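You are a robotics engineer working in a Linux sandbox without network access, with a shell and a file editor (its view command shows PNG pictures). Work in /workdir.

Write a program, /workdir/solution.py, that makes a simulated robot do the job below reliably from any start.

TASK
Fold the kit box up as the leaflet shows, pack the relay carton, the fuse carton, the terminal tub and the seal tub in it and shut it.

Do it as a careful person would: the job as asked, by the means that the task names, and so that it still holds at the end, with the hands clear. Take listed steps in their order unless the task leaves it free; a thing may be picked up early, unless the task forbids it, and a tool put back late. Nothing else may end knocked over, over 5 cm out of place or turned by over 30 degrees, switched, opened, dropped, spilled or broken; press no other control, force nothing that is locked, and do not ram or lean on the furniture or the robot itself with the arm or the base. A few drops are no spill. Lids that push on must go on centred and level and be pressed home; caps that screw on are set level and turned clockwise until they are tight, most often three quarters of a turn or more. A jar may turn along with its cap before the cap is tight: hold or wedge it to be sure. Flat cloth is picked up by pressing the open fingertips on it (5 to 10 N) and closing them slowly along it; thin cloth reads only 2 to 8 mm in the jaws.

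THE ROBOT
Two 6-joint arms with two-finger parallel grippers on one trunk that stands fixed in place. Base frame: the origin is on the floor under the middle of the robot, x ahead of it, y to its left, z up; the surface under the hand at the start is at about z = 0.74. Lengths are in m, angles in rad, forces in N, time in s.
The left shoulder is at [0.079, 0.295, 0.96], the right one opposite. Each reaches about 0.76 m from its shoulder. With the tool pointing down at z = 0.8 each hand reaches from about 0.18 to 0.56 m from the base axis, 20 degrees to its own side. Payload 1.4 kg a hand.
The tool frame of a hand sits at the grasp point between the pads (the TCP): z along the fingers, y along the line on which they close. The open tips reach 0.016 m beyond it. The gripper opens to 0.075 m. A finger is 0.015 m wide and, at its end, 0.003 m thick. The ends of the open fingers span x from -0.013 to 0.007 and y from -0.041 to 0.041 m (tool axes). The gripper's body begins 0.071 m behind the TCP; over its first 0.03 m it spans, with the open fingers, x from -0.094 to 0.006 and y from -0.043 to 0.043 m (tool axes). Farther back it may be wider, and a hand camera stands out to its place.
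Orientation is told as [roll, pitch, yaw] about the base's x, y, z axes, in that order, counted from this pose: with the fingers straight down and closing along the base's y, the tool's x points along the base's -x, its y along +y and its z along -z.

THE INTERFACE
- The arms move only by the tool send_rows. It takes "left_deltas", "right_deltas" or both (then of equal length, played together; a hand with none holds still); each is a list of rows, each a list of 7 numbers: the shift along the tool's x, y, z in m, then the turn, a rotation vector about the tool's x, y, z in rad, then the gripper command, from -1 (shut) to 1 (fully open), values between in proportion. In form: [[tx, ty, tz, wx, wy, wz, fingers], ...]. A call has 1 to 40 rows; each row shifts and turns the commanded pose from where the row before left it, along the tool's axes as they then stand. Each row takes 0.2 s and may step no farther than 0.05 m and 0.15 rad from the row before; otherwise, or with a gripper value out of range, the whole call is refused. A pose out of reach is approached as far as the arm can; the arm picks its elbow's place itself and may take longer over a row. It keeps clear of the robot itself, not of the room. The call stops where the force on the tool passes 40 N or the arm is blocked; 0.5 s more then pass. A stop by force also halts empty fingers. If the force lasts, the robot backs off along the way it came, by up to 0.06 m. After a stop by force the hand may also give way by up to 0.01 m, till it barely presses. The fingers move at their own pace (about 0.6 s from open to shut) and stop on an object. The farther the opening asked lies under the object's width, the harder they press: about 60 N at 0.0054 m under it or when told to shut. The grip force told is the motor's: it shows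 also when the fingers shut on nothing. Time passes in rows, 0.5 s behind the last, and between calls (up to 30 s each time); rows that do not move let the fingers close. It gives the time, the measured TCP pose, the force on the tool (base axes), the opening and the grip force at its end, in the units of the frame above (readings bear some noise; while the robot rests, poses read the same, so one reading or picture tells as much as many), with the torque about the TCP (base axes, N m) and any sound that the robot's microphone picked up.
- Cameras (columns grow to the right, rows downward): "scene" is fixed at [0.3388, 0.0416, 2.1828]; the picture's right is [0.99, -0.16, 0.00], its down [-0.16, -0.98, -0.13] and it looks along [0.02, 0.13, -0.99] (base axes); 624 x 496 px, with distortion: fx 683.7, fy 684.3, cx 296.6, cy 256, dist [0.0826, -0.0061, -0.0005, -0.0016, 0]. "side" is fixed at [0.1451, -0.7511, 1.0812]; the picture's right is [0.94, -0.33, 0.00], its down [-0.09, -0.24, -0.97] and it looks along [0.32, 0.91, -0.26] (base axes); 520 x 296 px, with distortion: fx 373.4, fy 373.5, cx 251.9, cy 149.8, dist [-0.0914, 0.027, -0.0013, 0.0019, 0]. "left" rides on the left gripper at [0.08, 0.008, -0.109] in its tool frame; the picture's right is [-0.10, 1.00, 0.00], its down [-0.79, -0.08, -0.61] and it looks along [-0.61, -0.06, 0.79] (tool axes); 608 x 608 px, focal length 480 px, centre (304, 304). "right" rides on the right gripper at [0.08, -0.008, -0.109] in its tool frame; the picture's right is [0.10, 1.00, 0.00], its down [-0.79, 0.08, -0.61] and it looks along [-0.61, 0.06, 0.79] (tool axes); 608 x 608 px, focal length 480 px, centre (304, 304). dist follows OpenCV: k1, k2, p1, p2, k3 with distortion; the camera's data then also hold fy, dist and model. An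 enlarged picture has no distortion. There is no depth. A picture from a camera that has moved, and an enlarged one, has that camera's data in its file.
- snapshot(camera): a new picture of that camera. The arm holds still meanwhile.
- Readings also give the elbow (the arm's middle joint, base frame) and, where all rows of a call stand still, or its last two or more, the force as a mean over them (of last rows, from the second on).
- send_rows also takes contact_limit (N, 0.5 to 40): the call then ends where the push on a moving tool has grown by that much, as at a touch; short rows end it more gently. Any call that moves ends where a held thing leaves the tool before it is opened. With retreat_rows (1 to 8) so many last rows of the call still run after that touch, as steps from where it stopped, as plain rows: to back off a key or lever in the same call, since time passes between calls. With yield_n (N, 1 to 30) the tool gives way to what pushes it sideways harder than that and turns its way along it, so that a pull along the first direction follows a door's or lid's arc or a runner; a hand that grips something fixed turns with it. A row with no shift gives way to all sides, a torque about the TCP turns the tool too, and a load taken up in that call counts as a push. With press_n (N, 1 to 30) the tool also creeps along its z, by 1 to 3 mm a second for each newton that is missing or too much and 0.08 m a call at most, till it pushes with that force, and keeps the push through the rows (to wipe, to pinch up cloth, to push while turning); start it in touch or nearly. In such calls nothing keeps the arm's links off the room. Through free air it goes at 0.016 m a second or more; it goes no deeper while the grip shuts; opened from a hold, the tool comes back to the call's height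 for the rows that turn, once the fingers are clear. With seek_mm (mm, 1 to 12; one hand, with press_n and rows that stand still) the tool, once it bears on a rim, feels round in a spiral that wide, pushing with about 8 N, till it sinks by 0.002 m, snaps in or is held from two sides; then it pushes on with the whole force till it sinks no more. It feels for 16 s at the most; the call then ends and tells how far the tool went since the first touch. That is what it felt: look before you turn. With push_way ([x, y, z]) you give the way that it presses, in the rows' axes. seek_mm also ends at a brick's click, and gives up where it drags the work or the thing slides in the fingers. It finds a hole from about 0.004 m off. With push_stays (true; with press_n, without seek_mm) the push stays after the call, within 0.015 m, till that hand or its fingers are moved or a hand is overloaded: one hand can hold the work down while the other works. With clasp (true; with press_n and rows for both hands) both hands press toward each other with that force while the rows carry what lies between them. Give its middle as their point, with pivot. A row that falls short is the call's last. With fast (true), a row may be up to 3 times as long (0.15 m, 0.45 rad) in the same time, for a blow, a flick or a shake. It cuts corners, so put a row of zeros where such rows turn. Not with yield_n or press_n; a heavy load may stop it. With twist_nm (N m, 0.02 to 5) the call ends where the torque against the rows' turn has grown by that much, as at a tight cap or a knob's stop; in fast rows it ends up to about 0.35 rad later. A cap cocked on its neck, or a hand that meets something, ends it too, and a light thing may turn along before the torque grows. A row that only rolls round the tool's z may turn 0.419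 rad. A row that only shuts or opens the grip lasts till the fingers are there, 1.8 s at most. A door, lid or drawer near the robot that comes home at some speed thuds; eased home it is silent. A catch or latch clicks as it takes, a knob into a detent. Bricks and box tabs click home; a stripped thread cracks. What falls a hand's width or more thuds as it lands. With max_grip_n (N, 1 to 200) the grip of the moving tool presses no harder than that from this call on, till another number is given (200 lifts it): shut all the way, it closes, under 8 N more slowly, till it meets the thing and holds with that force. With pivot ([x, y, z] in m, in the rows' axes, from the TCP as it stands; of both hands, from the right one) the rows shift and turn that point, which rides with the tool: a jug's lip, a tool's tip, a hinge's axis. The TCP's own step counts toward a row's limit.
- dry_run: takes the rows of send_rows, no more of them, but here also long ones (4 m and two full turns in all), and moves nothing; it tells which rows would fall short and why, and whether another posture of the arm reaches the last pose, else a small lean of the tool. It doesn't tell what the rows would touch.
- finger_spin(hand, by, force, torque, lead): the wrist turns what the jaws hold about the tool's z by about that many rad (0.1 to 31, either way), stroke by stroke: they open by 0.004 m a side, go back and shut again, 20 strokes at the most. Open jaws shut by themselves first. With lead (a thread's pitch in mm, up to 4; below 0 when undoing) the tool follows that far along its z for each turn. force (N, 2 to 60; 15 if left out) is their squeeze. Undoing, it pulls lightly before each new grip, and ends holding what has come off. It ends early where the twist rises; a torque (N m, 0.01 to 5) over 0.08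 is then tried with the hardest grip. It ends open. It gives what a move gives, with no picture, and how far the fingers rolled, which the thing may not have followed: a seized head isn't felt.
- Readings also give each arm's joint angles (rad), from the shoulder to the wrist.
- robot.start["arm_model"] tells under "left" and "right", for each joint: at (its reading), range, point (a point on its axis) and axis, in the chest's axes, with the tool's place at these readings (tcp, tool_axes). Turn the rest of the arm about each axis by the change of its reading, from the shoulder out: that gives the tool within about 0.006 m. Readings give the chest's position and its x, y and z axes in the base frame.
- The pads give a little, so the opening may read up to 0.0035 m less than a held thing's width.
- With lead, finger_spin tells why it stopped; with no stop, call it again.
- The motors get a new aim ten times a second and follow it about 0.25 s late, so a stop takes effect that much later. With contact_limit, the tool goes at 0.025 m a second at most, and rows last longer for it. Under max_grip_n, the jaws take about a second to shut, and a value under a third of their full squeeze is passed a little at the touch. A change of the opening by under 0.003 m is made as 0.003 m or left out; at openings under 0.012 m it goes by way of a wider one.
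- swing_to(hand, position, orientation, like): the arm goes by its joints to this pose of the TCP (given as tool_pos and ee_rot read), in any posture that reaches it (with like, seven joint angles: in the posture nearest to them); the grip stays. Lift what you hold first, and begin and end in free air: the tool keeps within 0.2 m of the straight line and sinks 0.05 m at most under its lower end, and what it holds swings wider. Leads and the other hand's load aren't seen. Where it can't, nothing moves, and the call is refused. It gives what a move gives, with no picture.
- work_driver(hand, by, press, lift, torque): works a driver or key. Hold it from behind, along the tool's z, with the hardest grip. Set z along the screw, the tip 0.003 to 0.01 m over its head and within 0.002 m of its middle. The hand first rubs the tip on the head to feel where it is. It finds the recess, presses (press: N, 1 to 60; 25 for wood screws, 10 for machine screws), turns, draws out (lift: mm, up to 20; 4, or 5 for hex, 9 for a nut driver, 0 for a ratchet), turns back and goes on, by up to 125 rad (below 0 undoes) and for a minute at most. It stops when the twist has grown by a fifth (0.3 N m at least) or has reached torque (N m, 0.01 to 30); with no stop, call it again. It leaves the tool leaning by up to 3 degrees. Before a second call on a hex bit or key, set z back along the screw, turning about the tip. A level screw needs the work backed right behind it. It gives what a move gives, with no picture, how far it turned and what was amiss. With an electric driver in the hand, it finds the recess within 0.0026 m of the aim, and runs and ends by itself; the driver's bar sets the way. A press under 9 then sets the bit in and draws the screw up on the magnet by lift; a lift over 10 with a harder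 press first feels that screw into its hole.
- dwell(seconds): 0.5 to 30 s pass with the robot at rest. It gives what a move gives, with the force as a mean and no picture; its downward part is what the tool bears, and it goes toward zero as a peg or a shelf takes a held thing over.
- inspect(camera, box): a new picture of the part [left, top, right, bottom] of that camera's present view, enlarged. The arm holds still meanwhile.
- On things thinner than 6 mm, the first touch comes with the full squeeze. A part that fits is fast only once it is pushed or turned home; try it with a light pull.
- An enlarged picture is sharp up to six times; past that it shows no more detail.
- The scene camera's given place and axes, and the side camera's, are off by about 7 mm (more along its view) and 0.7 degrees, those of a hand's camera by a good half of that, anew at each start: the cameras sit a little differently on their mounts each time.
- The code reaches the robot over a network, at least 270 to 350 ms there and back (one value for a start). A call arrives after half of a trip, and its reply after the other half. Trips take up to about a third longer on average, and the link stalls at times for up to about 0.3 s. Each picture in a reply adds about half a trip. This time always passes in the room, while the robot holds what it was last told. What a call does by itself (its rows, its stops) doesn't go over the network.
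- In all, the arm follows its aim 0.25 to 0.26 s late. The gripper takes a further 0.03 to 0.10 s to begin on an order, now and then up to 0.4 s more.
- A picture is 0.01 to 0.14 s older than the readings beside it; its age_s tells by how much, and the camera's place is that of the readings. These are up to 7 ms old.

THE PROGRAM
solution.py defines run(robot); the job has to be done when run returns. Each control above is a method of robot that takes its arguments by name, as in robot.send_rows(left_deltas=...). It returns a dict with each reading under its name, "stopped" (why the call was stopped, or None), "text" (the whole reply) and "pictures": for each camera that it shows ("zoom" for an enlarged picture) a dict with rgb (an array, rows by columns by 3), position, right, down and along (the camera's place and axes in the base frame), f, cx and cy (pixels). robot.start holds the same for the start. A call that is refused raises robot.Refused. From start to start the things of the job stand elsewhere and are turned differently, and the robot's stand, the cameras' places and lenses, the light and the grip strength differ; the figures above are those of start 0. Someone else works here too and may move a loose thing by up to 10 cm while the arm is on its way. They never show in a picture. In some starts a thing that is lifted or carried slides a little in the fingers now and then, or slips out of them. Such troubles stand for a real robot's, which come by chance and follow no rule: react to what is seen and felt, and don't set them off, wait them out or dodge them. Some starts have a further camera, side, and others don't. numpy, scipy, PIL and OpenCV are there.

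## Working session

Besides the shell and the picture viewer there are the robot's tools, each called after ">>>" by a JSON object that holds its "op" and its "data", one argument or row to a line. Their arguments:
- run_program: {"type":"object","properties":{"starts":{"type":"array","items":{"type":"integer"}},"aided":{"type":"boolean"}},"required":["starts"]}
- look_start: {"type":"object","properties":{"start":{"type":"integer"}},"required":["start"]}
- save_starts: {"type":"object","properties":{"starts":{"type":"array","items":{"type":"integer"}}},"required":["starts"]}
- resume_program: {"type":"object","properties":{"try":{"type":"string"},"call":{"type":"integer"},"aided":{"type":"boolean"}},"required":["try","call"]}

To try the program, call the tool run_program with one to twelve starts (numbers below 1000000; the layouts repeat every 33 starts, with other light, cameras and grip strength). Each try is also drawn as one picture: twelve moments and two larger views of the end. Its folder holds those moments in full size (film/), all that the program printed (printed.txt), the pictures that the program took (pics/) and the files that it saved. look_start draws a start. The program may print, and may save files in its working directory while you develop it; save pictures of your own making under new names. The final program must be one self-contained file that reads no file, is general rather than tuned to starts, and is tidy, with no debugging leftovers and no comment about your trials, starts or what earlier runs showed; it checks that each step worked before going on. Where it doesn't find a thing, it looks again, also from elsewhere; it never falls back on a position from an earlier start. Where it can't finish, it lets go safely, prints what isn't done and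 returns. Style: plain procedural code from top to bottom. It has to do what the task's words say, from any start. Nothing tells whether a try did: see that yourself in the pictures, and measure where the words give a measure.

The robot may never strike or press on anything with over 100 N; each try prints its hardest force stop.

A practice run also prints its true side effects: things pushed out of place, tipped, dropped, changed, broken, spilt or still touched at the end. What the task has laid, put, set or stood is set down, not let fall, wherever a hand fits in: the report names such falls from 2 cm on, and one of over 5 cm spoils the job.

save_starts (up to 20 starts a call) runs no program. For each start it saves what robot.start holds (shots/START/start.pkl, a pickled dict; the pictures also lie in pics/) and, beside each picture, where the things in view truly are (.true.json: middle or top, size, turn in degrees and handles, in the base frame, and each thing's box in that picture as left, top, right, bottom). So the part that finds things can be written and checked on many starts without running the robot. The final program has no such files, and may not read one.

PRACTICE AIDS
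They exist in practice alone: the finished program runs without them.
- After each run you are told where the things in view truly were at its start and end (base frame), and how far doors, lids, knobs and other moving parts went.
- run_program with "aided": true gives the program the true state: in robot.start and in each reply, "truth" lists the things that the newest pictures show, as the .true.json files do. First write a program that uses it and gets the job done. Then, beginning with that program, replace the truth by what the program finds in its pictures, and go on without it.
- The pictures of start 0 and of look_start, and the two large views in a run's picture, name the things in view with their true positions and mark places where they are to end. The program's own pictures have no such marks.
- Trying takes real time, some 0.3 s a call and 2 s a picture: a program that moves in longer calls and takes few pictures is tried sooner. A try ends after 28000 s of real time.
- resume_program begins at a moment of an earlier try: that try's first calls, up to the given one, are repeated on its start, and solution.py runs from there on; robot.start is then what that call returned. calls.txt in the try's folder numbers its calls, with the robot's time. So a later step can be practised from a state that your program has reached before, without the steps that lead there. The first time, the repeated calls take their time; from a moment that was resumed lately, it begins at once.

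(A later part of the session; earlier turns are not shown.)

>>> {"op": "run_program", "data": {
  "starts": [608,615,620,600,601,602,603,604,605,606,607,609]
}}

```text
start 608: the program ran to its end; ended at 1834 s after 847 calls; force stops 0; side effects: none; picture: runs/111_start608/film.png
truly, at the start (base frame, m): kit box middle [0.354, -0.181, 0.741], turned -135.0 degrees; relay carton middle [0.291, 0.042, 0.755], turned -63.0 degrees; kit box inside top [0.355, -0.182, 0.743], turned -135.0 degrees; fuse carton middle [0.31, 0.263, 0.75], turned 76.0 degrees; terminal tub middle [0.287, -0.4, 0.753], turned 173.0 degrees; seal tub middle [0.253, -0.337, 0.751], turned -109.0 degrees; kit box right side middle [0.278, -0.258, 0.741], turned to 0.0 degrees (shut 90.0, open 0.0); kit box right back ear middle [0.341, -0.319, 0.741], turned to 0.0 degrees (shut 90.0, open 0.0); kit box right front ear middle [0.214, -0.194, 0.741], turned to -0.0 degrees (shut 90.0, open 0.0); kit box back wall middle [0.417, -0.243, 0.741], turned to -0.0 degrees (shut 90.0, open 0.0); kit box right lid wing middle [0.409, -0.373, 0.741], turned to 0.0 degrees (shut 90.0, open 0.0); kit box front wall middle [0.291, -0.119, 0.741], turned to -0.0 degrees (shut 90.0, open 0.0); kit box wall top middle [0.273, -0.101, 0.741], turned to -0.0 degrees (shut 90.0, open 0.0); leaflet middle [0.558, 0.168, 0.873], turned -100.0 degrees; kit box inner wall middle [0.256, -0.084, 0.741], turned to 0.0 degrees (shut 90.0, open 0.0); kit box lid middle [0.476, -0.301, 0.741], turned to -0.0 degrees (shut 90.0, open 0.0)
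truly, at the end (base frame, m): kit box middle [0.376, -0.148, 0.741], turned -95.0 degrees; kit box inside top [0.378, -0.148, 0.743], turned -95.0 degrees; fuse carton middle [0.357, -0.107, 0.753], turned 85.0 degrees; terminal tub middle [0.392, -0.195, 0.756], turned 75.0 degrees; kit box right front ear middle [0.308, -0.202, 0.763], turned to 89.5 degrees (shut 90.0, open 0.0); kit box right side middle [0.369, -0.235, 0.763], turned to 89.2 degrees (shut 90.0, open 0.0); kit box right lid wing middle [0.374, -0.231, 0.768], turned to 89.4 degrees (shut 90.0, open 0.0); kit box wall top middle [0.313, -0.143, 0.785], turned to 88.2 degrees (shut 90.0, open 0.0); kit box front wall middle [0.31, -0.142, 0.763], turned to 89.3 degrees (shut 90.0, open 0.0); kit box inner wall middle [0.317, -0.143, 0.764], turned to 90.8 degrees (shut 90.0, open 0.0); kit box lid flap middle [0.321, -0.143, 0.766], turned to 85.9 degrees (shut 90.0, open 0.0); kit box lid middle [0.383, -0.149, 0.784], turned to 93.6 degrees (shut 90.0, open 0.0); kit box right back ear middle [0.434, -0.216, 0.763], turned to 89.4 degrees (shut 90.0, open 0.0); kit box left front ear middle [0.319, -0.083, 0.763], turned to 89.5 degrees (shut 90.0, open 0.0); kit box back wall middle [0.444, -0.154, 0.763], turned to 87.1 degrees (shut 90.0, open 0.0); kit box left lid wing middle [0.388, -0.069, 0.768], turned to 97.0 degrees (shut 90.0, open 0.0)
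truly, parts that move: kit box right side turns from 90 (shut) to 0 (open) degrees: 0 at the start, 0 to 142.8 on the way, 89.2 at the end; kit box right back ear turns from 90 (shut) to 0 (open) degrees: 0 at the start, -19 to 156.7 on the way, 89.4 at the end; kit box right front ear turns from 90 (shut) to 0 (open) degrees: -0 at the start, -19 to 144.7 on the way, 89.5 at the end; kit box back wall turns from 90 (shut) to 0 (open) degrees: -0 at the start, -0.5 to 90.6 on the way, 87.1 at the end; kit box right lid wing turns from 90 (shut) to 0 (open) degrees: 0 at the start, 0 to 163.9 on the way, 89.4 at the end; kit box front wall turns from 90 (shut) to 0 (open) degrees: -0 at the start, -0 to 91.6 on the way, 89.3 at the end; kit box wall top turns from 90 (shut) to 0 (open) degrees: -0 at the start, -0 to 97.6 on the way, 88.2 at the end; kit box inner wall turns from 90 (shut) to 0 (open) degrees: 0 at the start, 0 to 110.7 on the way, 90.8 at the end
The box is folded, packed and shut.

start 615: the program ran to its end; ended at 1308 s after 575 calls; force stops 0; side effects: none; picture: runs/111_start615/film.png
truly, at the start (base frame, m): kit box middle [0.379, -0.038, 0.741], turned -118.0 degrees; relay carton middle [0.502, 0.129, 0.755], turned 65.0 degrees; kit box inside top [0.381, -0.039, 0.743], turned -118.0 degrees; fuse carton middle [0.385, 0.182, 0.75], turned 23.0 degrees; terminal tub middle [0.269, -0.25, 0.753], turned -143.0 degrees; seal tub middle [0.399, -0.343, 0.751], turned -73.0 degrees; kit box left front ear middle [0.349, 0.1, 0.741], turned to -0.0 degrees (shut 90.0, open 0.0); kit box front wall middle [0.301, 0.003, 0.741], turned to -0.0 degrees (shut 90.0, open 0.0); kit box wall top middle [0.279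, 0.015, 0.741], turned to -0.0 degrees (shut 90.0, open 0.0); kit box inner wall middle [0.257, 0.026, 0.741], turned to 0.0 degrees (shut 90.0, open 0.0); kit box left side middle [0.43, 0.058, 0.741], turned to 0.0 degrees (shut 90.0, open 0.0); kit box right side middle [0.329, -0.134, 0.741], turned to 0.0 degrees (shut 90.0, open 0.0); kit box right front ear middle [0.249, -0.092, 0.741], turned to -0.0 degrees (shut 90.0, open 0.0); kit box left back ear middle [0.507, 0.017, 0.741], turned to 0.0 degrees (shut 90.0, open 0.0); kit box right back ear middle [0.407, -0.174, 0.741], turned to 0.0 degrees (shut 90.0, open 0.0); kit box back wall middle [0.458, -0.079, 0.741], turned to -0.0 degrees (shut 90.0, open 0.0)
truly, at the end (base frame, m): kit box middle [0.377, -0.001, 0.741], turned -91.0 degrees; relay carton middle [0.401, 0.035, 0.758], turned 95.0 degrees; kit box inside top [0.378, -0.001, 0.743], turned -91.0 degrees; fuse carton middle [0.352, 0.035, 0.753], turned -91.0 degrees; terminal tub middle [0.396, -0.047, 0.756], turned 115.0 degrees; seal tub middle [0.35, -0.021, 0.754], turned -166.0 degrees; kit box left front ear middle [0.314, 0.059, 0.763], turned to 89.5 degrees (shut 90.0, open 0.0); kit box right front ear middle [0.312, -0.06, 0.763], turned to 89.5 degrees (shut 90.0, open 0.0); kit box left side middle [0.378, 0.085, 0.763], turned to 89.2 degrees (shut 90.0, open 0.0); kit box right side middle [0.376, -0.088, 0.763], turned to 89.2 degrees (shut 90.0, open 0.0); kit box left lid wing middle [0.382, 0.079, 0.768], turned to 96.1 degrees (shut 90.0, open 0.0); kit box right lid wing middle [0.38, -0.082, 0.768], turned to 97.0 degrees (shut 90.0, open 0.0); kit box wall top middle [0.313, -0.001, 0.785], turned to 87.9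 degrees (shut 90.0, open 0.0); kit box front wall middle [0.31, -0.001, 0.763], turned to 89.3 degrees (shut 90.0, open 0.0); kit box inner wall middle [0.317, -0.001, 0.764], turned to 91.1 degrees (shut 90.0, open 0.0); kit box lid flap middle [0.321, -0.001, 0.766], turned to 85.9 degrees (shut 90.0, open 0.0)
truly, parts that move: kit box left front ear turns from 90 (shut) to 0 (open) degrees: -0 at the start, -17.1 to 143.5 on the way, 89.5 at the end; kit box front wall turns from 90 (shut) to 0 (open) degrees: -0 at the start, -0 to 90.9 on the way, 89.3 at the end; kit box wall top turns from 90 (shut) to 0 (open) degrees: -0 at the start, -0 to 98.5 on the way, 87.9 at the end; kit box inner wall turns from 90 (shut) to 0 (open) degrees: 0 at the start, 0 to 110.8 on the way, 91.1 at the end; kit box left side turns from 90 (shut) to 0 (open) degrees: 0 at the start, 0 to 142.1 on the way, 89.2 at the end; kit box right side turns from 90 (shut) to 0 (open) degrees: 0 at the start, 0 to 144.9 on the way, 89.2 at the end; kit box right front ear turns from 90 (shut) to 0 (open) degrees: -0 at the start, -24.9 to 144.1 on the way, 89.5 at the end; kit box left back ear turns from 90 (shut) to 0 (open) degrees: 0 at the start, -17.1 to 156 on the way, 89.4 at the end
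The box is folded, packed and shut.

start 620: the program ran to its end; ended at 1382 s after 609 calls; force stops 0; side effects: none; picture: runs/111_start620/film.png
truly, at the start (base frame, m): kit box middle [0.513, -0.129, 0.741], turned 103.0 degrees; relay carton middle [0.459, 0.084, 0.755], turned -30.0 degrees; kit box inside top [0.511, -0.129, 0.743], turned 103.0 degrees; fuse carton middle [0.599, 0.238, 0.75], turned 51.0 degrees; terminal tub middle [0.485, -0.427, 0.753], turned 180.0 degrees; seal tub middle [0.497, -0.368, 0.751], turned 95.0 degrees; kit box left lid wing middle [0.365, -0.263, 0.741], turned to 0.0 degrees (shut 90.0, open 0.0); kit box left back ear middle [0.452, -0.254, 0.741], turned to 0.0 degrees (shut 90.0, open 0.0); kit box lid flap middle [0.27, -0.185, 0.741], turned to -0.0 degrees (shut 90.0, open 0.0)
truly, at the end (base frame, m): kit box middle [0.41, 0.007, 0.741], turned -91.0 degrees; relay carton middle [0.432, 0.042, 0.758], turned -91.0 degrees; kit box inside top [0.412, 0.007, 0.743], turned -91.0 degrees; fuse carton middle [0.386, 0.041, 0.753], turned -92.0 degrees; terminal tub middle [0.428, -0.041, 0.756], turned 104.0 degrees; seal tub middle [0.386, -0.012, 0.754], turned -140.0 degrees; kit box left front ear middle [0.348, 0.068, 0.763], turned to 89.5 degrees (shut 90.0, open 0.0); kit box right front ear middle [0.346, -0.051, 0.763], turned to 89.5 degrees (shut 90.0, open 0.0); kit box left side middle [0.412, 0.094, 0.763], turned to 89.1 degrees (shut 90.0, open 0.0); kit box right side middle [0.409, -0.079, 0.763], turned to 89.1 degrees (shut 90.0, open 0.0); kit box left lid wing middle [0.416, 0.088, 0.769], turned to 95.0 degrees (shut 90.0, open 0.0); kit box right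 lid wing middle [0.413, -0.073, 0.769], turned to 95.7 degrees (shut 90.0, open 0.0); kit box wall top middle [0.347, 0.009, 0.785], turned to 89.0 degrees (shut 90.0, open 0.0); kit box front wall middle [0.343, 0.009, 0.763], turned to 89.3 degrees (shut 90.0, open 0.0); kit box inner wall middle [0.351, 0.009, 0.763], turned to 90.1 degrees (shut 90.0, open 0.0); kit box lid flap middle [0.355, 0.008, 0.767], turned to 86.5 degrees (shut 90.0, open 0.0)
truly, parts that move: kit box left lid wing turns from 90 (shut) to 0 (open) degrees: 0 at the start, 0 to 163.8 on the way, 95 at the end; kit box left back ear turns from 90 (shut) to 0 (open) degrees: 0 at the start, -21.8 to 156.2 on the way, 89.3 at the end; kit box lid flap turns from 90 (shut) to 0 (open) degrees: -0 at the start, -1.4 to 115.3 on the way, 86.5 at the end; kit box right lid wing turns from 90 (shut) to 0 (open) degrees: 0 at the start, 0 to 164 on the way, 95.7 at the end; kit box lid turns from 90 (shut) to 0 (open) degrees: -0 at the start, -0 to 92.9 on the way, 92.9 at the end; kit box back wall turns from 90 (shut) to 0 (open) degrees: -0 at the start, -0.5 to 90.6 on the way, 87.1 at the end; kit box right back ear turns from 90 (shut) to 0 (open) degrees: 0 at the start, -21.7 to 154.1 on the way, 89.3 at the end; kit box left side turns from 90 (shut) to 0 (open) degrees: -0 at the start, -0.1 to 143.8 on the way, 89.1 at the end
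The box is folded, packed and shut.

start 600: the program ran to its end; ended at 1280 s after 556 calls; force stops 0; side effects: none; picture: runs/111_start600/film.png
truly, at the start (base frame, m): kit box middle [0.479, -0.029, 0.741], turned 4.0 degrees; relay carton middle [0.337, 0.228, 0.755], turned 158.0 degrees; kit box inside top [0.479, -0.027, 0.743], turned 4.0 degrees; fuse carton middle [0.478, 0.318, 0.75], turned 13.0 degrees; terminal tub middle [0.305, -0.255, 0.753], turned -67.0 degrees; seal tub middle [0.629, -0.216, 0.751], turned -70.0 degrees; kit box left front ear middle [0.377, -0.126, 0.741], turned to -0.0 degrees (shut 90.0, open 0.0); kit box left lid wing middle [0.37, 0.138, 0.741], turned to 0.0 degrees (shut 90.0, open 0.0); kit box left side middle [0.371, -0.036, 0.741], turned to 0.0 degrees (shut 90.0, open 0.0); kit box left back ear middle [0.366, 0.051, 0.741], turned to 0.0 degrees (shut 90.0, open 0.0); kit box lid middle [0.468, 0.142, 0.741], turned to -0.0 degrees (shut 90.0, open 0.0); kit box lid flap middle [0.463, 0.22, 0.741], turned to 0.0 degrees (shut 90.0, open 0.0); kit box wall top middle [0.486, -0.142, 0.741], turned to -0.0 degrees (shut 90.0, open 0.0); kit box front wall middle [0.485, -0.117, 0.741], turned to -0.0 degrees (shut 90.0, open 0.0); kit box inner wall middle [0.488, -0.166, 0.741], turned to 0.0 degrees (shut 90.0, open 0.0); kit box back wall middle [0.473, 0.059, 0.741], turned to -0.0 degrees (shut 90.0, open 0.0)
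truly, at the end (base frame, m): kit box middle [0.38, 0.008, 0.741], turned -90.0 degrees; relay carton middle [0.402, 0.047, 0.758], turned 95.0 degrees; kit box inside top [0.382, 0.008, 0.743], turned -90.0 degrees; fuse carton middle [0.353, 0.045, 0.753], turned -90.0 degrees; terminal tub middle [0.399, -0.039, 0.756], turned 178.0 degrees; seal tub middle [0.356, -0.011, 0.754], turned 107.0 degrees; kit box left front ear middle [0.316, 0.067, 0.763], turned to 89.5 degrees (shut 90.0, open 0.0); kit box left side middle [0.38, 0.095, 0.763], turned to 89.1 degrees (shut 90.0, open 0.0); kit box right front ear middle [0.317, -0.052, 0.763], turned to 89.5 degrees (shut 90.0, open 0.0); kit box left lid wing middle [0.384, 0.088, 0.769], turned to 95.5 degrees (shut 90.0, open 0.0); kit box right side middle [0.38, -0.079, 0.763], turned to 89.1 degrees (shut 90.0, open 0.0); kit box right lid wing middle [0.385, -0.073, 0.769], turned to 95.0 degrees (shut 90.0, open 0.0); kit box wall top middle [0.316, 0.007, 0.785], turned to 89.0 degrees (shut 90.0, open 0.0); kit box front wall middle [0.313, 0.007, 0.763], turned to 89.3 degrees (shut 90.0, open 0.0); kit box lid flap middle [0.325, 0.008, 0.767], turned to 86.5 degrees (shut 90.0, open 0.0); kit box inner wall middle [0.32, 0.007, 0.763], turned to 90.0 degrees (shut 90.0, open 0.0)
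truly, parts that move: kit box left front ear turns from 90 (shut) to 0 (open) degrees: -0 at the start, -19 to 136.1 on the way, 89.5 at the end; kit box left lid wing turns from 90 (shut) to 0 (open) degrees: 0 at the start, 0 to 163.2 on the way, 95.5 at the end; kit box left side turns from 90 (shut) to 0 (open) degrees: 0 at the start, -0.1 to 142.7 on the way, 89.1 at the end; kit box left back ear turns from 90 (shut) to 0 (open) degrees: 0 at the start, -19 to 155.7 on the way, 89.3 at the end; kit box lid turns from 90 (shut) to 0 (open) degrees: -0 at the start, -0 to 92.9 on the way, 92.9 at the end; kit box lid flap turns from 90 (shut) to 0 (open) degrees: 0 at the start, -1.4 to 116.8 on the way, 86.5 at the end; kit box wall top turns from 90 (shut) to 0 (open) degrees: -0 at the start, -0 to 98.5 on the way, 89 at the end; kit box front wall turns from 90 (shut) to 0 (open) degrees: -0 at the start, -0 to 91.8 on the way, 89.3 at the end
The box is folded, packed and shut.

start 601: the program ran to its end; ended at 1350 s after 580 calls; force stops 0; side effects: none; picture: runs/111_start601/film.png
truly, at the start (base frame, m): kit box middle [0.51, 0.034, 0.741], turned 63.0 degrees; relay carton middle [0.406, 0.397, 0.755], turned 57.0 degrees; kit box inside top [0.509, 0.035, 0.743], turned 63.0 degrees; fuse carton middle [0.512, 0.31, 0.75], turned -100.0 degrees; terminal tub middle [0.542, -0.211, 0.753], turned -151.0 degrees; seal tub middle [0.362, -0.172, 0.751], turned 71.0 degrees; kit box right lid wing middle [0.399, 0.2, 0.741], turned to 0.0 degrees (shut 90.0, open 0.0); kit box lid flap middle [0.287, 0.147, 0.741], turned to 0.0 degrees (shut 90.0, open 0.0); kit box lid middle [0.357, 0.112, 0.741], turned to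 -0.0 degrees (shut 90.0, open 0.0); kit box right back ear middle [0.481, 0.17, 0.741], turned to 0.0 degrees (shut 90.0, open 0.0); kit box back wall middle [0.431, 0.074, 0.741], turned to -0.0 degrees (shut 90.0, open 0.0); kit box left lid wing middle [0.311, 0.026, 0.741], turned to 0.0 degrees (shut 90.0, open 0.0); kit box right side middle [0.559, 0.131, 0.741], turned to 0.0 degrees (shut 90.0, open 0.0); kit box left back ear middle [0.383, -0.022, 0.741], turned to 0.0 degrees (shut 90.0, open 0.0); kit box left side middle [0.461, -0.062, 0.741], turned to 0.0 degrees (shut 90.0, open 0.0); leaflet middle [0.678, 0.38, 0.873], turned -92.0 degrees
truly, at the end (base frame, m): kit box middle [0.378, 0.003, 0.741], turned -89.0 degrees; relay carton middle [0.4, 0.041, 0.758], turned -88.0 degrees; kit box inside top [0.38, 0.003, 0.743], turned -89.0 degrees; fuse carton middle [0.354, 0.04, 0.753], turned -89.0 degrees; terminal tub middle [0.398, -0.044, 0.756], turned 122.0 degrees; seal tub middle [0.354, -0.016, 0.754], turned -70.0 degrees; kit box left front ear middle [0.314, 0.062, 0.763], turned to 89.5 degrees (shut 90.0, open 0.0); kit box right front ear middle [0.315, -0.057, 0.763], turned to 89.5 degrees (shut 90.0, open 0.0); kit box left side middle [0.377, 0.09, 0.763], turned to 89.1 degrees (shut 90.0, open 0.0); kit box left lid wing middle [0.382, 0.083, 0.769], turned to 97.3 degrees (shut 90.0, open 0.0); kit box right side middle [0.379, -0.084, 0.763], turned to 89.1 degrees (shut 90.0, open 0.0); kit box right lid wing middle [0.383, -0.077, 0.769], turned to 97.5 degrees (shut 90.0, open 0.0); kit box wall top middle [0.314, 0.002, 0.785], turned to 88.8 degrees (shut 90.0, open 0.0); kit box front wall middle [0.311, 0.002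, 0.763], turned to 89.3 degrees (shut 90.0, open 0.0); kit box lid flap middle [0.323, 0.003, 0.768], turned to 86.6 degrees (shut 90.0, open 0.0); kit box inner wall middle [0.318, 0.003, 0.764], turned to 90.3 degrees (shut 90.0, open 0.0)
truly, parts that move: kit box right lid wing turns from 90 (shut) to 0 (open) degrees: 0 at the start, 0 to 165.1 on the way, 97.5 at the end; kit box lid flap turns from 90 (shut) to 0 (open) degrees: 0 at the start, -1.3 to 117 on the way, 86.6 at the end; kit box lid turns from 90 (shut) to 0 (open) degrees: -0 at the start, -0 to 92.8 on the way, 92.8 at the end; kit box right back ear turns from 90 (shut) to 0 (open) degrees: 0 at the start, -18.5 to 155.4 on the way, 89.3 at the end; kit box back wall turns from 90 (shut) to 0 (open) degrees: -0 at the start, -0.5 to 90.6 on the way, 87.1 at the end; kit box left lid wing turns from 90 (shut) to 0 (open) degrees: 0 at the start, 0 to 166.3 on the way, 97.3 at the end; kit box right side turns from 90 (shut) to 0 (open) degrees: 0 at the start, -0.1 to 142.6 on the way, 89.1 at the end; kit box left back ear turns from 90 (shut) to 0 (open) degrees: 0 at the start, -22.4 to 156.3 on the way, 89.3 at the end
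The box is folded, packed and shut.

start 602: the program ran to its end; ended at 1222 s after 515 calls; force stops 0; side effects: none; picture: runs/111_start602/film.png
truly, at the start (base frame, m): kit box middle [0.429, -0.05, 0.741], turned -77.0 degrees; relay carton middle [0.413, 0.197, 0.755], turned 99.0 degrees; kit box inside top [0.43, -0.049, 0.743], turned -77.0 degrees; fuse carton middle [0.369, 0.124, 0.75], turned -120.0 degrees; terminal tub middle [0.423, -0.262, 0.753], turned 120.0 degrees; seal tub middle [0.575, -0.207, 0.751], turned 97.0 degrees; kit box right front ear middle [0.365, -0.175, 0.741], turned to -0.0 degrees (shut 90.0, open 0.0); kit box left front ear middle [0.316, 0.035, 0.741], turned to -0.0 degrees (shut 90.0, open 0.0); kit box inner wall middle [0.294, -0.081, 0.741], turned to -0.0 degrees (shut 90.0, open 0.0); kit box wall top middle [0.318, -0.075, 0.741], turned to -0.0 degrees (shut 90.0, open 0.0); kit box front wall middle [0.343, -0.069, 0.741], turned to -0.0 degrees (shut 90.0, open 0.0); kit box left side middle [0.404, 0.056, 0.741], turned to 0.0 degrees (shut 90.0, open 0.0); kit box right side middle [0.453, -0.155, 0.741], turned to 0.0 degrees (shut 90.0, open 0.0); kit box left back ear middle [0.49, 0.075, 0.741], turned to 0.0 degrees (shut 90.0, open 0.0); kit box right back ear middle [0.538, -0.135, 0.741], turned to 0.0 degrees (shut 90.0, open 0.0); kit box back wall middle [0.515, -0.03, 0.741], turned to -0.0 degrees (shut 90.0, open 0.0)
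truly, at the end (base frame, m): kit box middle [0.372, -0.002, 0.741], turned -92.0 degrees; relay carton middle [0.396, 0.04, 0.758], turned 89.0 degrees; kit box inside top [0.374, -0.002, 0.743], turned -92.0 degrees; fuse carton middle [0.351, 0.036, 0.753], turned -92.0 degrees; terminal tub middle [0.39, -0.049, 0.756], turned 24.0 degrees; seal tub middle [0.347, -0.023, 0.754], turned 15.0 degrees; kit box right front ear middle [0.307, -0.059, 0.763], turned to 89.5 degrees (shut 90.0, open 0.0); kit box left front ear middle [0.311, 0.06, 0.763], turned to 89.5 degrees (shut 90.0, open 0.0); kit box right side middle [0.37, -0.088, 0.763], turned to 89.1 degrees (shut 90.0, open 0.0); kit box right lid wing middle [0.374, -0.082, 0.768], turned to 94.5 degrees (shut 90.0, open 0.0); kit box left side middle [0.375, 0.085, 0.763], turned to 89.1 degrees (shut 90.0, open 0.0); kit box left lid wing middle [0.379, 0.079, 0.768], turned to 94.5 degrees (shut 90.0, open 0.0); kit box wall top middle [0.309, 0.0, 0.785], turned to 88.5 degrees (shut 90.0, open 0.0); kit box front wall middle [0.306, 0.001, 0.763], turned to 89.3 degrees (shut 90.0, open 0.0); kit box lid flap middle [0.317, 0.0, 0.767], turned to 86.4 degrees (shut 90.0, open 0.0); kit box inner wall middle [0.313, 0.0, 0.764], turned to 90.5 degrees (shut 90.0, open 0.0)
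truly, parts that move: kit box right front ear turns from 90 (shut) to 0 (open) degrees: -0 at the start, -18.5 to 144.8 on the way, 89.5 at the end; kit box left front ear turns from 90 (shut) to 0 (open) degrees: -0 at the start, -15.2 to 147.5 on the way, 89.5 at the end; kit box inner wall turns from 90 (shut) to 0 (open) degrees: -0 at the start, -0 to 110.6 on the way, 90.5 at the end; kit box wall top turns from 90 (shut) to 0 (open) degrees: -0 at the start, -0 to 98.3 on the way, 88.5 at the end; kit box front wall turns from 90 (shut) to 0 (open) degrees: -0 at the start, -0 to 92.2 on the way, 89.3 at the end; kit box left side turns from 90 (shut) to 0 (open) degrees: 0 at the start, 0 to 141.6 on the way, 89.1 at the end; kit box right side turns from 90 (shut) to 0 (open) degrees: 0 at the start, -0.1 to 142.6 on the way, 89.1 at the end; kit box left back ear turns from 90 (shut) to 0 (open) degrees: 0 at the start, -15.2 to 155 on the way, 89.3 at the end
The box is folded, packed and shut.

start 603: the program ran to its end; ended at 1301 s after 564 calls; force stops 0; side effects: none; picture: runs/111_start603/film.png
truly, at the start (base frame, m): kit box middle [0.389, -0.026, 0.741], turned 170.0 degrees; relay carton middle [0.49, 0.198, 0.755], turned -10.0 degrees; kit box inside top [0.388, -0.028, 0.743], turned 170.0 degrees; fuse carton middle [0.403, 0.29, 0.75], turned 152.0 degrees; terminal tub middle [0.491, -0.348, 0.753], turned -97.0 degrees; seal tub middle [0.296, -0.348, 0.751], turned 108.0 degrees; kit box right front ear middle [0.299, 0.082, 0.741], turned to -0.0 degrees (shut 90.0, open 0.0); kit box wall top middle [0.409, 0.085, 0.741], turned to -0.0 degrees (shut 90.0, open 0.0); kit box front wall middle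 [0.404, 0.06, 0.741], turned to -0.0 degrees (shut 90.0, open 0.0); kit box inner wall middle [0.413, 0.109, 0.741], turned to 0.0 degrees (shut 90.0, open 0.0); kit box right side middle [0.282, -0.007, 0.741], turned to 0.0 degrees (shut 90.0, open 0.0); kit box lid middle [0.358, -0.195, 0.741], turned to -0.0 degrees (shut 90.0, open 0.0); kit box lid flap middle [0.344, -0.272, 0.741], turned to 0.0 degrees (shut 90.0, open 0.0); kit box right lid wing middle [0.261, -0.18, 0.741], turned to 0.0 degrees (shut 90.0, open 0.0); kit box back wall middle [0.373, -0.113, 0.741], turned to -0.0 degrees (shut 90.0, open 0.0); kit box left lid wing middle [0.454, -0.215, 0.741], turned to 0.0 degrees (shut 90.0, open 0.0)
truly, at the end (base frame, m): kit box middle [0.381, -0.001, 0.741], turned -91.0 degrees; relay carton middle [0.402, 0.035, 0.758], turned -90.0 degrees; kit box inside top [0.383, -0.001, 0.743], turned -91.0 degrees; terminal tub middle [0.399, -0.046, 0.756], turned 122.0 degrees; seal tub middle [0.356, -0.021, 0.754], turned 14.0 degrees; kit box left front ear middle [0.318, 0.06, 0.763], turned to 89.5 degrees (shut 90.0, open 0.0); kit box right front ear middle [0.317, -0.06, 0.763], turned to 89.5 degrees (shut 90.0, open 0.0); kit box right side middle [0.38, -0.088, 0.763], turned to 89.1 degrees (shut 90.0, open 0.0); kit box left side middle [0.382, 0.086, 0.763], turned to 89.1 degrees (shut 90.0, open 0.0); kit box right lid wing middle [0.384, -0.082, 0.769], turned to 93.0 degrees (shut 90.0, open 0.0); kit box left lid wing middle [0.386, 0.079, 0.769], turned to 97.4 degrees (shut 90.0, open 0.0); kit box wall top middle [0.317, 0.0, 0.785], turned to 88.3 degrees (shut 90.0, open 0.0); kit box front wall middle [0.314, 0.0, 0.763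], turned to 89.3 degrees (shut 90.0, open 0.0); kit box lid flap middle [0.326, 0.0, 0.767], turned to 86.6 degrees (shut 90.0, open 0.0); kit box inner wall middle [0.321, 0.0, 0.764], turned to 90.7 degrees (shut 90.0, open 0.0); kit box right back ear middle [0.444, -0.064, 0.763], turned to 89.3 degrees (shut 90.0, open 0.0)
truly, parts that move: kit box right front ear turns from 90 (shut) to 0 (open) degrees: -0 at the start, -27 to 139.1 on the way, 89.5 at the end; kit box wall top turns from 90 (shut) to 0 (open) degrees: -0 at the start, -0 to 98.4 on the way, 88.3 at the end; kit box front wall turns from 90 (shut) to 0 (open) degrees: -0 at the start, -0 to 92 on the way, 89.3 at the end; kit box inner wall turns from 90 (shut) to 0 (open) degrees: 0 at the start, 0 to 110.9 on the way, 90.7 at the end; kit box right side turns from 90 (shut) to 0 (open) degrees: 0 at the start, 0 to 145.6 on the way, 89.1 at the end; kit box lid turns from 90 (shut) to 0 (open) degrees: -0 at the start, -0 to 92.8 on the way, 92.8 at the end; kit box lid flap turns from 90 (shut) to 0 (open) degrees: 0 at the start, -1.4 to 116.2 on the way, 86.6 at the end; kit box right lid wing turns from 90 (shut) to 0 (open) degrees: 0 at the start, 0 to 164 on the way, 93 at the end
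The box is folded, packed and shut.

start 604: the program ran to its end; ended at 1371 s after 612 calls; force stops 0; side effects: none; picture: runs/111_start604/film.png
truly, at the start (base frame, m): kit box middle [0.446, -0.079, 0.741], turned -85.0 degrees; relay carton middle [0.315, 0.139, 0.755], turned -105.0 degrees; kit box inside top [0.448, -0.079, 0.743], turned -85.0 degrees; fuse carton middle [0.383, 0.135, 0.75], turned 44.0 degrees; terminal tub middle [0.546, -0.31, 0.753], turned 24.0 degrees; seal tub middle [0.387, -0.278, 0.751], turned 27.0 degrees; kit box left front ear middle [0.348, 0.022, 0.741], turned to -0.0 degrees (shut 90.0, open 0.0); kit box left side middle [0.438, 0.029, 0.741], turned to 0.0 degrees (shut 90.0, open 0.0); kit box wall top middle [0.333, -0.088, 0.741], turned to -0.0 degrees (shut 90.0, open 0.0); kit box inner wall middle [0.309, -0.09, 0.741], turned to 0.0 degrees (shut 90.0, open 0.0); kit box front wall middle [0.358, -0.086, 0.741], turned to -0.0 degrees (shut 90.0, open 0.0); kit box right front ear middle [0.365, -0.194, 0.741], turned to -0.0 degrees (shut 90.0, open 0.0); kit box left back ear middle [0.525, 0.036, 0.741], turned to 0.0 degrees (shut 90.0, open 0.0); kit box right side middle [0.455, -0.187, 0.741], turned to 0.0 degrees (shut 90.0, open 0.0); kit box back wall middle [0.534, -0.072, 0.741], turned to -0.0 degrees (shut 90.0, open 0.0); kit box left lid wing middle [0.612, 0.033, 0.741], turned to 0.0 degrees (shut 90.0, open 0.0)
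truly, at the end (base frame, m): kit box middle [0.389, -0.002, 0.741], turned -90.0 degrees; relay carton middle [0.412, 0.034, 0.758], turned -90.0 degrees; kit box inside top [0.391, -0.002, 0.743], turned -90.0 degrees; fuse carton middle [0.364, 0.033, 0.753], turned -90.0 degrees; terminal tub middle [0.408, -0.046, 0.756], turned -76.0 degrees; seal tub middle [0.365, -0.023, 0.754], turned -74.0 degrees; kit box left front ear middle [0.326, 0.058, 0.763], turned to 89.5 degrees (shut 90.0, open 0.0); kit box right front ear middle [0.326, -0.061, 0.763], turned to 89.5 degrees (shut 90.0, open 0.0); kit box left side middle [0.389, 0.085, 0.763], turned to 89.1 degrees (shut 90.0, open 0.0); kit box left lid wing middle [0.394, 0.078, 0.769], turned to 98.0 degrees (shut 90.0, open 0.0); kit box right side middle [0.389, -0.089, 0.763], turned to 89.1 degrees (shut 90.0, open 0.0); kit box right lid wing middle [0.393, -0.082, 0.769], turned to 95.6 degrees (shut 90.0, open 0.0); kit box wall top middle [0.326, -0.002, 0.785], turned to 87.4 degrees (shut 90.0, open 0.0); kit box front wall middle [0.322, -0.002, 0.763], turned to 89.3 degrees (shut 90.0, open 0.0); kit box lid flap middle [0.334, -0.002, 0.768], turned to 86.7 degrees (shut 90.0, open 0.0); kit box inner wall middle [0.329, -0.002, 0.764], turned to 91.7 degrees (shut 90.0, open 0.0)
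truly, parts that move: kit box left front ear turns from 90 (shut) to 0 (open) degrees: -0 at the start, -27.9 to 143.9 on the way, 89.5 at the end; kit box left side turns from 90 (shut) to 0 (open) degrees: 0 at the start, -0.1 to 146 on the way, 89.1 at the end; kit box wall top turns from 90 (shut) to 0 (open) degrees: -0 at the start, -0 to 97.9 on the way, 87.4 at the end; kit box inner wall turns from 90 (shut) to 0 (open) degrees: 0 at the start, 0 to 109.7 on the way, 91.7 at the end; kit box front wall turns from 90 (shut) to 0 (open) degrees: -0 at the start, -0 to 91.9 on the way, 89.3 at the end; kit box right front ear turns from 90 (shut) to 0 (open) degrees: -0 at the start, -23.8 to 148.4 on the way, 89.5 at the end; kit box left back ear turns from 90 (shut) to 0 (open) degrees: 0 at the start, -27.9 to 155.3 on the way, 89.3 at the end; kit box right side turns from 90 (shut) to 0 (open) degrees: 0 at the start, -0.1 to 144.5 on the way, 89.1 at the end
The box is folded, packed and shut.

start 605: the program ran to its end; ended at 1275 s after 561 calls; force stops 0; side effects: none; picture: runs/111_start605/film.png
truly, at the start (base frame, m): kit box middle [0.421, -0.098, 0.741], turned -110.0 degrees; relay carton middle [0.316, 0.098, 0.755], turned 32.0 degrees; kit box inside top [0.422, -0.099, 0.743], turned -110.0 degrees; fuse carton middle [0.44, 0.095, 0.75], turned 149.0 degrees; terminal tub middle [0.487, -0.398, 0.753], turned -129.0 degrees; seal tub middle [0.307, -0.311, 0.751], turned 62.0 degrees; kit box inner wall middle [0.292, -0.05, 0.741], turned to 0.0 degrees (shut 90.0, open 0.0); kit box wall top middle [0.315, -0.059, 0.741], turned to -0.0 degrees (shut 90.0, open 0.0); kit box left front ear middle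 [0.374, 0.034, 0.741], turned to -0.0 degrees (shut 90.0, open 0.0); kit box front wall middle [0.338, -0.067, 0.741], turned to -0.0 degrees (shut 90.0, open 0.0); kit box right front ear middle [0.298, -0.168, 0.741], turned to -0.0 degrees (shut 90.0, open 0.0); kit box right side middle [0.383, -0.2, 0.741], turned to 0.0 degrees (shut 90.0, open 0.0); kit box left side middle [0.458, 0.003, 0.741], turned to 0.0 degrees (shut 90.0, open 0.0); kit box right back ear middle [0.465, -0.23, 0.741], turned to 0.0 degrees (shut 90.0, open 0.0); kit box left back ear middle [0.54, -0.028, 0.741], turned to 0.0 degrees (shut 90.0, open 0.0); kit box back wall middle [0.503, -0.129, 0.741], turned to -0.0 degrees (shut 90.0, open 0.0)
truly, at the end (base frame, m): kit box middle [0.377, 0.001, 0.741], turned -92.0 degrees; relay carton middle [0.4, 0.035, 0.758], turned -92.0 degrees; kit box inside top [0.378, 0.001, 0.743], turned -92.0 degrees; fuse carton middle [0.354, 0.038, 0.753], turned 88.0 degrees; terminal tub middle [0.396, -0.048, 0.756], turned 58.0 degrees; seal tub middle [0.353, -0.018, 0.754], turned -41.0 degrees; kit box right front ear middle [0.311, -0.056, 0.763], turned to 89.5 degrees (shut 90.0, open 0.0); kit box right side middle [0.373, -0.086, 0.763], turned to 89.1 degrees (shut 90.0, open 0.0); kit box right lid wing middle [0.378, -0.079, 0.769], turned to 96.3 degrees (shut 90.0, open 0.0); kit box left side middle [0.38, 0.088, 0.763], turned to 89.1 degrees (shut 90.0, open 0.0); kit box left lid wing middle [0.384, 0.08, 0.769], turned to 98.0 degrees (shut 90.0, open 0.0); kit box wall top middle [0.313, 0.003, 0.785], turned to 88.8 degrees (shut 90.0, open 0.0); kit box front wall middle [0.31, 0.003, 0.763], turned to 89.3 degrees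 (shut 90.0, open 0.0); kit box lid flap middle [0.322, 0.003, 0.767], turned to 86.5 degrees (shut 90.0, open 0.0); kit box inner wall middle [0.317, 0.003, 0.763], turned to 90.2 degrees (shut 90.0, open 0.0); kit box right back ear middle [0.438, -0.064, 0.763], turned to 89.3 degrees (shut 90.0, open 0.0)
truly, parts that move: kit box inner wall turns from 90 (shut) to 0 (open) degrees: 0 at the start, 0 to 109.5 on the way, 90.2 at the end; kit box wall top turns from 90 (shut) to 0 (open) degrees: -0 at the start, -0 to 98.4 on the way, 88.8 at the end; kit box left front ear turns from 90 (shut) to 0 (open) degrees: -0 at the start, -26.5 to 137.2 on the way, 89.5 at the end; kit box front wall turns from 90 (shut) to 0 (open) degrees: -0 at the start, -0 to 91.1 on the way, 89.3 at the end; kit box right front ear turns from 90 (shut) to 0 (open) degrees: -0 at the start, -22.6 to 151.1 on the way, 89.5 at the end; kit box right side turns from 90 (shut) to 0 (open) degrees: 0 at the start, -0.1 to 144 on the way, 89.1 at the end; kit box left side turns from 90 (shut) to 0 (open) degrees: 0 at the start, -0.1 to 145.5 on the way, 89.1 at the end; kit box right back ear turns from 90 (shut) to 0 (open) degrees: 0 at the start, -22.6 to 156.3 on the way, 89.3 at the end
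The box is folded, packed and shut.

start 606: the program ran to its end; ended at 1230 s after 523 calls; force stops 0; side effects: none; picture: runs/111_start606/film.png
truly, at the start (base frame, m): kit box middle [0.395, -0.071, 0.741], turned -67.0 degrees; relay carton middle [0.469, 0.17, 0.755], turned 135.0 degrees; kit box inside top [0.397, -0.07, 0.743], turned -67.0 degrees; fuse carton middle [0.388, 0.239, 0.75], turned -174.0 degrees; terminal tub middle [0.587, -0.222, 0.753], turned 114.0 degrees; seal tub middle [0.331, -0.324, 0.751], turned 92.0 degrees; kit box left side middle [0.353, 0.028, 0.741], turned to 0.0 degrees (shut 90.0, open 0.0); kit box left front ear middle [0.27, -0.007, 0.741], turned to -0.0 degrees (shut 90.0, open 0.0); kit box left back ear middle [0.434, 0.062, 0.741], turned to 0.0 degrees (shut 90.0, open 0.0); kit box inner wall middle [0.269, -0.125, 0.741], turned to -0.0 degrees (shut 90.0, open 0.0); kit box wall top middle [0.291, -0.115, 0.741], turned to -0.0 degrees (shut 90.0, open 0.0); kit box front wall middle [0.314, -0.106, 0.741], turned to -0.0 degrees (shut 90.0, open 0.0); kit box right front ear middle [0.354, -0.206, 0.741], turned to -0.0 degrees (shut 90.0, open 0.0); kit box left lid wing middle [0.517, 0.087, 0.741], turned to 0.0 degrees (shut 90.0, open 0.0); kit box back wall middle [0.477, -0.037, 0.741], turned to -0.0 degrees (shut 90.0, open 0.0); kit box right side middle [0.437, -0.171, 0.741], turned to 0.0 degrees (shut 90.0, open 0.0)
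truly, at the end (base frame, m): kit box middle [0.375, 0.002, 0.741], turned -91.0 degrees; relay carton middle [0.397, 0.036, 0.758], turned 90.0 degrees; kit box inside top [0.376, 0.002, 0.743], turned -91.0 degrees; fuse carton middle [0.351, 0.036, 0.753], turned 89.0 degrees; terminal tub middle [0.393, -0.044, 0.756], turned -70.0 degrees; seal tub middle [0.351, -0.021, 0.754], turned -3.0 degrees; kit box left front ear middle [0.312, 0.062, 0.763], turned to 89.5 degrees (shut 90.0, open 0.0); kit box right front ear middle [0.31, -0.057, 0.763], turned to 89.5 degrees (shut 90.0, open 0.0); kit box left side middle [0.376, 0.088, 0.763], turned to 89.1 degrees (shut 90.0, open 0.0); kit box right side middle [0.373, -0.085, 0.763], turned to 89.1 degrees (shut 90.0, open 0.0); kit box right lid wing middle [0.378, -0.079, 0.769], turned to 94.8 degrees (shut 90.0, open 0.0); kit box left lid wing middle [0.381, 0.081, 0.769], turned to 97.2 degrees (shut 90.0, open 0.0); kit box wall top middle [0.311, 0.003, 0.785], turned to 88.6 degrees (shut 90.0, open 0.0); kit box front wall middle [0.308, 0.003, 0.763], turned to 89.3 degrees (shut 90.0, open 0.0); kit box lid flap middle [0.319, 0.003, 0.768], turned to 86.6 degrees (shut 90.0, open 0.0); kit box inner wall middle [0.315, 0.003, 0.764], turned to 90.4 degrees (shut 90.0, open 0.0)
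truly, parts that move: kit box left side turns from 90 (shut) to 0 (open) degrees: 0 at the start, 0 to 142.6 on the way, 89.1 at the end; kit box left front ear turns from 90 (shut) to 0 (open) degrees: -0 at the start, -18.7 to 141.8 on the way, 89.5 at the end; kit box left back ear turns from 90 (shut) to 0 (open) degrees: 0 at the start, -18.6 to 156.6 on the way, 89.3 at the end; kit box inner wall turns from 90 (shut) to 0 (open) degrees: -0 at the start, -0 to 110.6 on the way, 90.4 at the end; kit box wall top turns from 90 (shut) to 0 (open) degrees: -0 at the start, -0 to 98.4 on the way, 88.6 at the end; kit box front wall turns from 90 (shut) to 0 (open) degrees: -0 at the start, -0 to 91.3 on the way, 89.3 at the end; kit box right front ear turns from 90 (shut) to 0 (open) degrees: -0 at the start, -23.4 to 144.8 on the way, 89.5 at the end; kit box left lid wing turns from 90 (shut) to 0 (open) degrees: 0 at the start, 0 to 167.6 on the way, 97.2 at the end
The box is folded, packed and shut.

start 607: the program ran to its end; ended at 1244 s after 544 calls; force stops 0; side effects: none; picture: runs/111_start607/film.png
truly, at the start (base frame, m): kit box middle [0.466, -0.166, 0.741], turned 33.0 degrees; relay carton middle [0.527, 0.093, 0.755], turned 128.0 degrees; kit box inside top [0.465, -0.165, 0.743], turned 33.0 degrees; fuse carton middle [0.441, 0.222, 0.75], turned -175.0 degrees; terminal tub middle [0.442, -0.395, 0.753], turned -168.0 degrees; seal tub middle [0.375, -0.433, 0.751], turned -33.0 degrees; kit box lid flap middle [0.328, 0.043, 0.741], turned to 0.0 degrees (shut 90.0, open 0.0); kit box left side middle [0.375, -0.226, 0.741], turned to 0.0 degrees (shut 90.0, open 0.0); kit box left back ear middle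 [0.327, -0.152, 0.741], turned to 0.0 degrees (shut 90.0, open 0.0); kit box left lid wing middle [0.288, -0.075, 0.741], turned to 0.0 degrees (shut 90.0, open 0.0); kit box lid middle [0.371, -0.023, 0.741], turned to -0.0 degrees (shut 90.0, open 0.0); kit box left front ear middle [0.425, -0.301, 0.741], turned to -0.0 degrees (shut 90.0, open 0.0); kit box right lid wing middle [0.452, 0.033, 0.741], turned to 0.0 degrees (shut 90.0, open 0.0); kit box back wall middle [0.417, -0.092, 0.741], turned to -0.0 degrees (shut 90.0, open 0.0); kit box front wall middle [0.514, -0.24, 0.741], turned to -0.0 degrees (shut 90.0, open 0.0); kit box wall top middle [0.528, -0.261, 0.741], turned to -0.0 degrees (shut 90.0, open 0.0)
truly, at the end (base frame, m): kit box middle [0.372, 0.005, 0.741], turned -90.0 degrees; relay carton middle [0.395, 0.042, 0.758], turned 90.0 degrees; kit box inside top [0.374, 0.005, 0.743], turned -90.0 degrees; fuse carton middle [0.349, 0.046, 0.753], turned 89.0 degrees; terminal tub middle [0.393, -0.042, 0.756], turned 111.0 degrees; seal tub middle [0.348, -0.016, 0.754], turned -105.0 degrees; kit box left front ear middle [0.309, 0.065, 0.763], turned to 89.5 degrees (shut 90.0, open 0.0); kit box left side middle [0.372, 0.092, 0.763], turned to 89.1 degrees (shut 90.0, open 0.0); kit box left lid wing middle [0.376, 0.085, 0.769], turned to 97.3 degrees (shut 90.0, open 0.0); kit box right front ear middle [0.308, -0.055, 0.763], turned to 89.5 degrees (shut 90.0, open 0.0); kit box right side middle [0.372, -0.082, 0.763], turned to 89.1 degrees (shut 90.0, open 0.0); kit box right lid wing middle [0.376, -0.076, 0.769], turned to 94.4 degrees (shut 90.0, open 0.0); kit box wall top middle [0.308, 0.005, 0.785], turned to 88.8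 degrees (shut 90.0, open 0.0); kit box front wall middle [0.305, 0.005, 0.763], turned to 89.3 degrees (shut 90.0, open 0.0); kit box lid flap middle [0.317, 0.005, 0.767], turned to 86.5 degrees (shut 90.0, open 0.0); kit box inner wall middle [0.312, 0.005, 0.764], turned to 90.3 degrees (shut 90.0, open 0.0)
truly, parts that move: kit box lid flap turns from 90 (shut) to 0 (open) degrees: 0 at the start, -1.4 to 117 on the way, 86.5 at the end; kit box left side turns from 90 (shut) to 0 (open) degrees: 0 at the start, -0.1 to 140.9 on the way, 89.1 at the end; kit box left back ear turns from 90 (shut) to 0 (open) degrees: 0 at the start, -13.7 to 150.6 on the way, 89.3 at the end; kit box left lid wing turns from 90 (shut) to 0 (open) degrees: 0 at the start, -0.4 to 164.9 on the way, 97.3 at the end; kit box lid turns from 90 (shut) to 0 (open) degrees: -0 at the start, -0 to 92.9 on the way, 92.9 at the end; kit box left front ear turns from 90 (shut) to 0 (open) degrees: -0 at the start, -13.7 to 136.4 on the way, 89.5 at the end; kit box right lid wing turns from 90 (shut) to 0 (open) degrees: 0 at the start, 0 to 165 on the way, 94.4 at the end; kit box back wall turns from 90 (shut) to 0 (open) degrees: -0 at the start, -0.5 to 90.7 on the way, 87.1 at the end
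The box is folded, packed and shut.

start 609: the program ran to its end; ended at 1236 s after 542 calls; force stops 0; side effects: none; picture: runs/111_start609/film.png
truly, at the start (base frame, m): kit box middle [0.414, -0.096, 0.741], turned -93.0 degrees; relay carton middle [0.433, 0.107, 0.755], turned 157.0 degrees; kit box inside top [0.416, -0.096, 0.743], turned -93.0 degrees; fuse carton middle [0.311, 0.1, 0.75], turned 127.0 degrees; terminal tub middle [0.375, -0.299, 0.753], turned 160.0 degrees; seal tub middle [0.272, -0.447, 0.751], turned 164.0 degrees; kit box left front ear middle [0.33, 0.017, 0.741], turned to -0.0 degrees (shut 90.0, open 0.0); kit box right front ear middle [0.318, -0.199, 0.741], turned to -0.0 degrees (shut 90.0, open 0.0); kit box inner wall middle [0.277, -0.088, 0.741], turned to 0.0 degrees (shut 90.0, open 0.0); kit box wall top middle [0.301, -0.09, 0.741], turned to -0.0 degrees (shut 90.0, open 0.0); kit box front wall middle [0.326, -0.091, 0.741], turned to -0.0 degrees (shut 90.0, open 0.0); kit box left side middle [0.42, 0.012, 0.741], turned to 0.0 degrees (shut 90.0, open 0.0); kit box right side middle [0.408, -0.204, 0.741], turned to 0.0 degrees (shut 90.0, open 0.0); kit box left back ear middle [0.508, 0.007, 0.741], turned to 0.0 degrees (shut 90.0, open 0.0); kit box right back ear middle [0.496, -0.209, 0.741], turned to 0.0 degrees (shut 90.0, open 0.0); kit box back wall middle [0.502, -0.101, 0.741], turned to -0.0 degrees (shut 90.0, open 0.0)
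truly, at the end (base frame, m): kit box middle [0.382, -0.006, 0.741], turned -94.0 degrees; relay carton middle [0.407, 0.028, 0.758], turned 86.0 degrees; kit box inside top [0.384, -0.006, 0.743], turned -94.0 degrees; fuse carton middle [0.361, 0.031, 0.753], turned 85.0 degrees; terminal tub middle [0.399, -0.054, 0.756], turned 60.0 degrees; seal tub middle [0.357, -0.026, 0.754], turned -18.0 degrees; kit box right front ear middle [0.315, -0.061, 0.763], turned to 89.5 degrees (shut 90.0, open 0.0); kit box left front ear middle [0.323, 0.058, 0.763], turned to 89.5 degrees (shut 90.0, open 0.0); kit box right side middle [0.376, -0.093, 0.763], turned to 89.2 degrees (shut 90.0, open 0.0); kit box right lid wing middle [0.381, -0.088, 0.768], turned to 91.9 degrees (shut 90.0, open 0.0); kit box left side middle [0.389, 0.08, 0.763], turned to 89.2 degrees (shut 90.0, open 0.0); kit box left lid wing middle [0.393, 0.074, 0.768], turned to 94.7 degrees (shut 90.0, open 0.0); kit box wall top middle [0.319, -0.002, 0.785], turned to 88.5 degrees (shut 90.0, open 0.0); kit box front wall middle [0.316, -0.002, 0.763], turned to 89.3 degrees (shut 90.0, open 0.0); kit box inner wall middle [0.323, -0.002, 0.764], turned to 90.6 degrees (shut 90.0, open 0.0); kit box lid flap middle [0.327, -0.002, 0.766], turned to 85.9 degrees (shut 90.0, open 0.0)
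truly, parts that move: kit box left front ear turns from 90 (shut) to 0 (open) degrees: -0 at the start, -16.4 to 142.1 on the way, 89.5 at the end; kit box right front ear turns from 90 (shut) to 0 (open) degrees: -0 at the start, -24.6 to 149.2 on the way, 89.5 at the end; kit box inner wall turns from 90 (shut) to 0 (open) degrees: 0 at the start, 0 to 110.4 on the way, 90.6 at the end; kit box wall top turns from 90 (shut) to 0 (open) degrees: -0 at the start, -0 to 98.5 on the way, 88.5 at the end; kit box front wall turns from 90 (shut) to 0 (open) degrees: -0 at the start, -0 to 91.1 on the way, 89.3 at the end; kit box left side turns from 90 (shut) to 0 (open) degrees: 0 at the start, -0.1 to 141.8 on the way, 89.2 at the end; kit box right side turns from 90 (shut) to 0 (open) degrees: 0 at the start, -0.1 to 144.8 on the way, 89.2 at the end; kit box left back ear turns from 90 (shut) to 0 (open) degrees: 0 at the start, -16.4 to 154.4 on the way, 89.3 at the end
The box is folded, packed and shut.
```

```bash
cd /workdir; python tools/endviews.py 111 /tmp/e.png; cat tools/endviews.py; ls runs/111_start608 runs/111_start608/film; ls runs/111_start608/pics | tail -30 | tr '\n' ' '; for s in 608 615 620 600 601 602 603 604 605 606 607 609; do echo $s $(grep -ciE "stopped|blocked" runs/111_start$s/calls.txt); done
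```

```text
"""endviews.py runprefix out : per try, the last overhead view of the packed box and the last one of the shut box"""
import sys,glob,cv2,numpy as np,os
rows=[]
for d in sorted(glob.glob('/workdir/runs/%s_*'%sys.argv[1])):
    fs=sorted(glob.glob(d+'/pics/*.png'),key=lambda f:int(os.path.basename(f).split('_')[0])); z=[k for k,f in enumerate(fs) if 'zoom' in f]
    runs=[k for k in z if all(k-j in z for j in range(4))]
    pair=[]
    for f,c in ((fs[runs[-1]],0.38),(fs[z[-1]],0.3)):
        im=cv2.imread(f); h,w=im.shape[:2]; r=int(c*h); im=cv2.resize(im[h//2-r:h//2+r,w//2-r:w//2+r],(200,200),interpolation=cv2.INTER_AREA); pair.append(im)
    im=np.hstack(pair); cv2.putText(im,d.split('start')[1],(4,16),0,0.6,(255,255,255),2); rows.append(im)
while len(rows)%3: rows.append(rows[0]*0)
cv2.imwrite(sys.argv[2],np.vstack([np.hstack(rows[k:k+3]) for k in range(0,len(rows),3)]))
runs/111_start608:
calls.txt
film
film.png
pics
printed.txt
solution.py

runs/111_start608/film:
00_0s.png
01_40s.png
02_83s.png
03_177s.png
04_268s.png
05_421s.png
06_589s.png
07_740s.png
08_921s.png
09_1267s.png
10_1568s.png
11_1834s.png
844_zoom.json 844_zoom.png 846_right.json 846_right.png 849_right.json 849_right.png 857_right.json 857_right.png 862_zoom.json 862_zoom.png 863_zoom.json 863_zoom.png 864_zoom.json 864_zoom.png 865_zoom.json 865_zoom.png 866_zoom.json 866_zoom.png 873_left.json 873_left.png 874_right.json 874_right.png 878_left.json 878_left.png 885_left.json 885_left.png 904_left.json 904_left.png 909_zoom.json 909_zoom.png 608 0
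615 0
620 0
600 0
601 0
602 0
603 0
604 0
605 0
606 0
607 0
609 0
```

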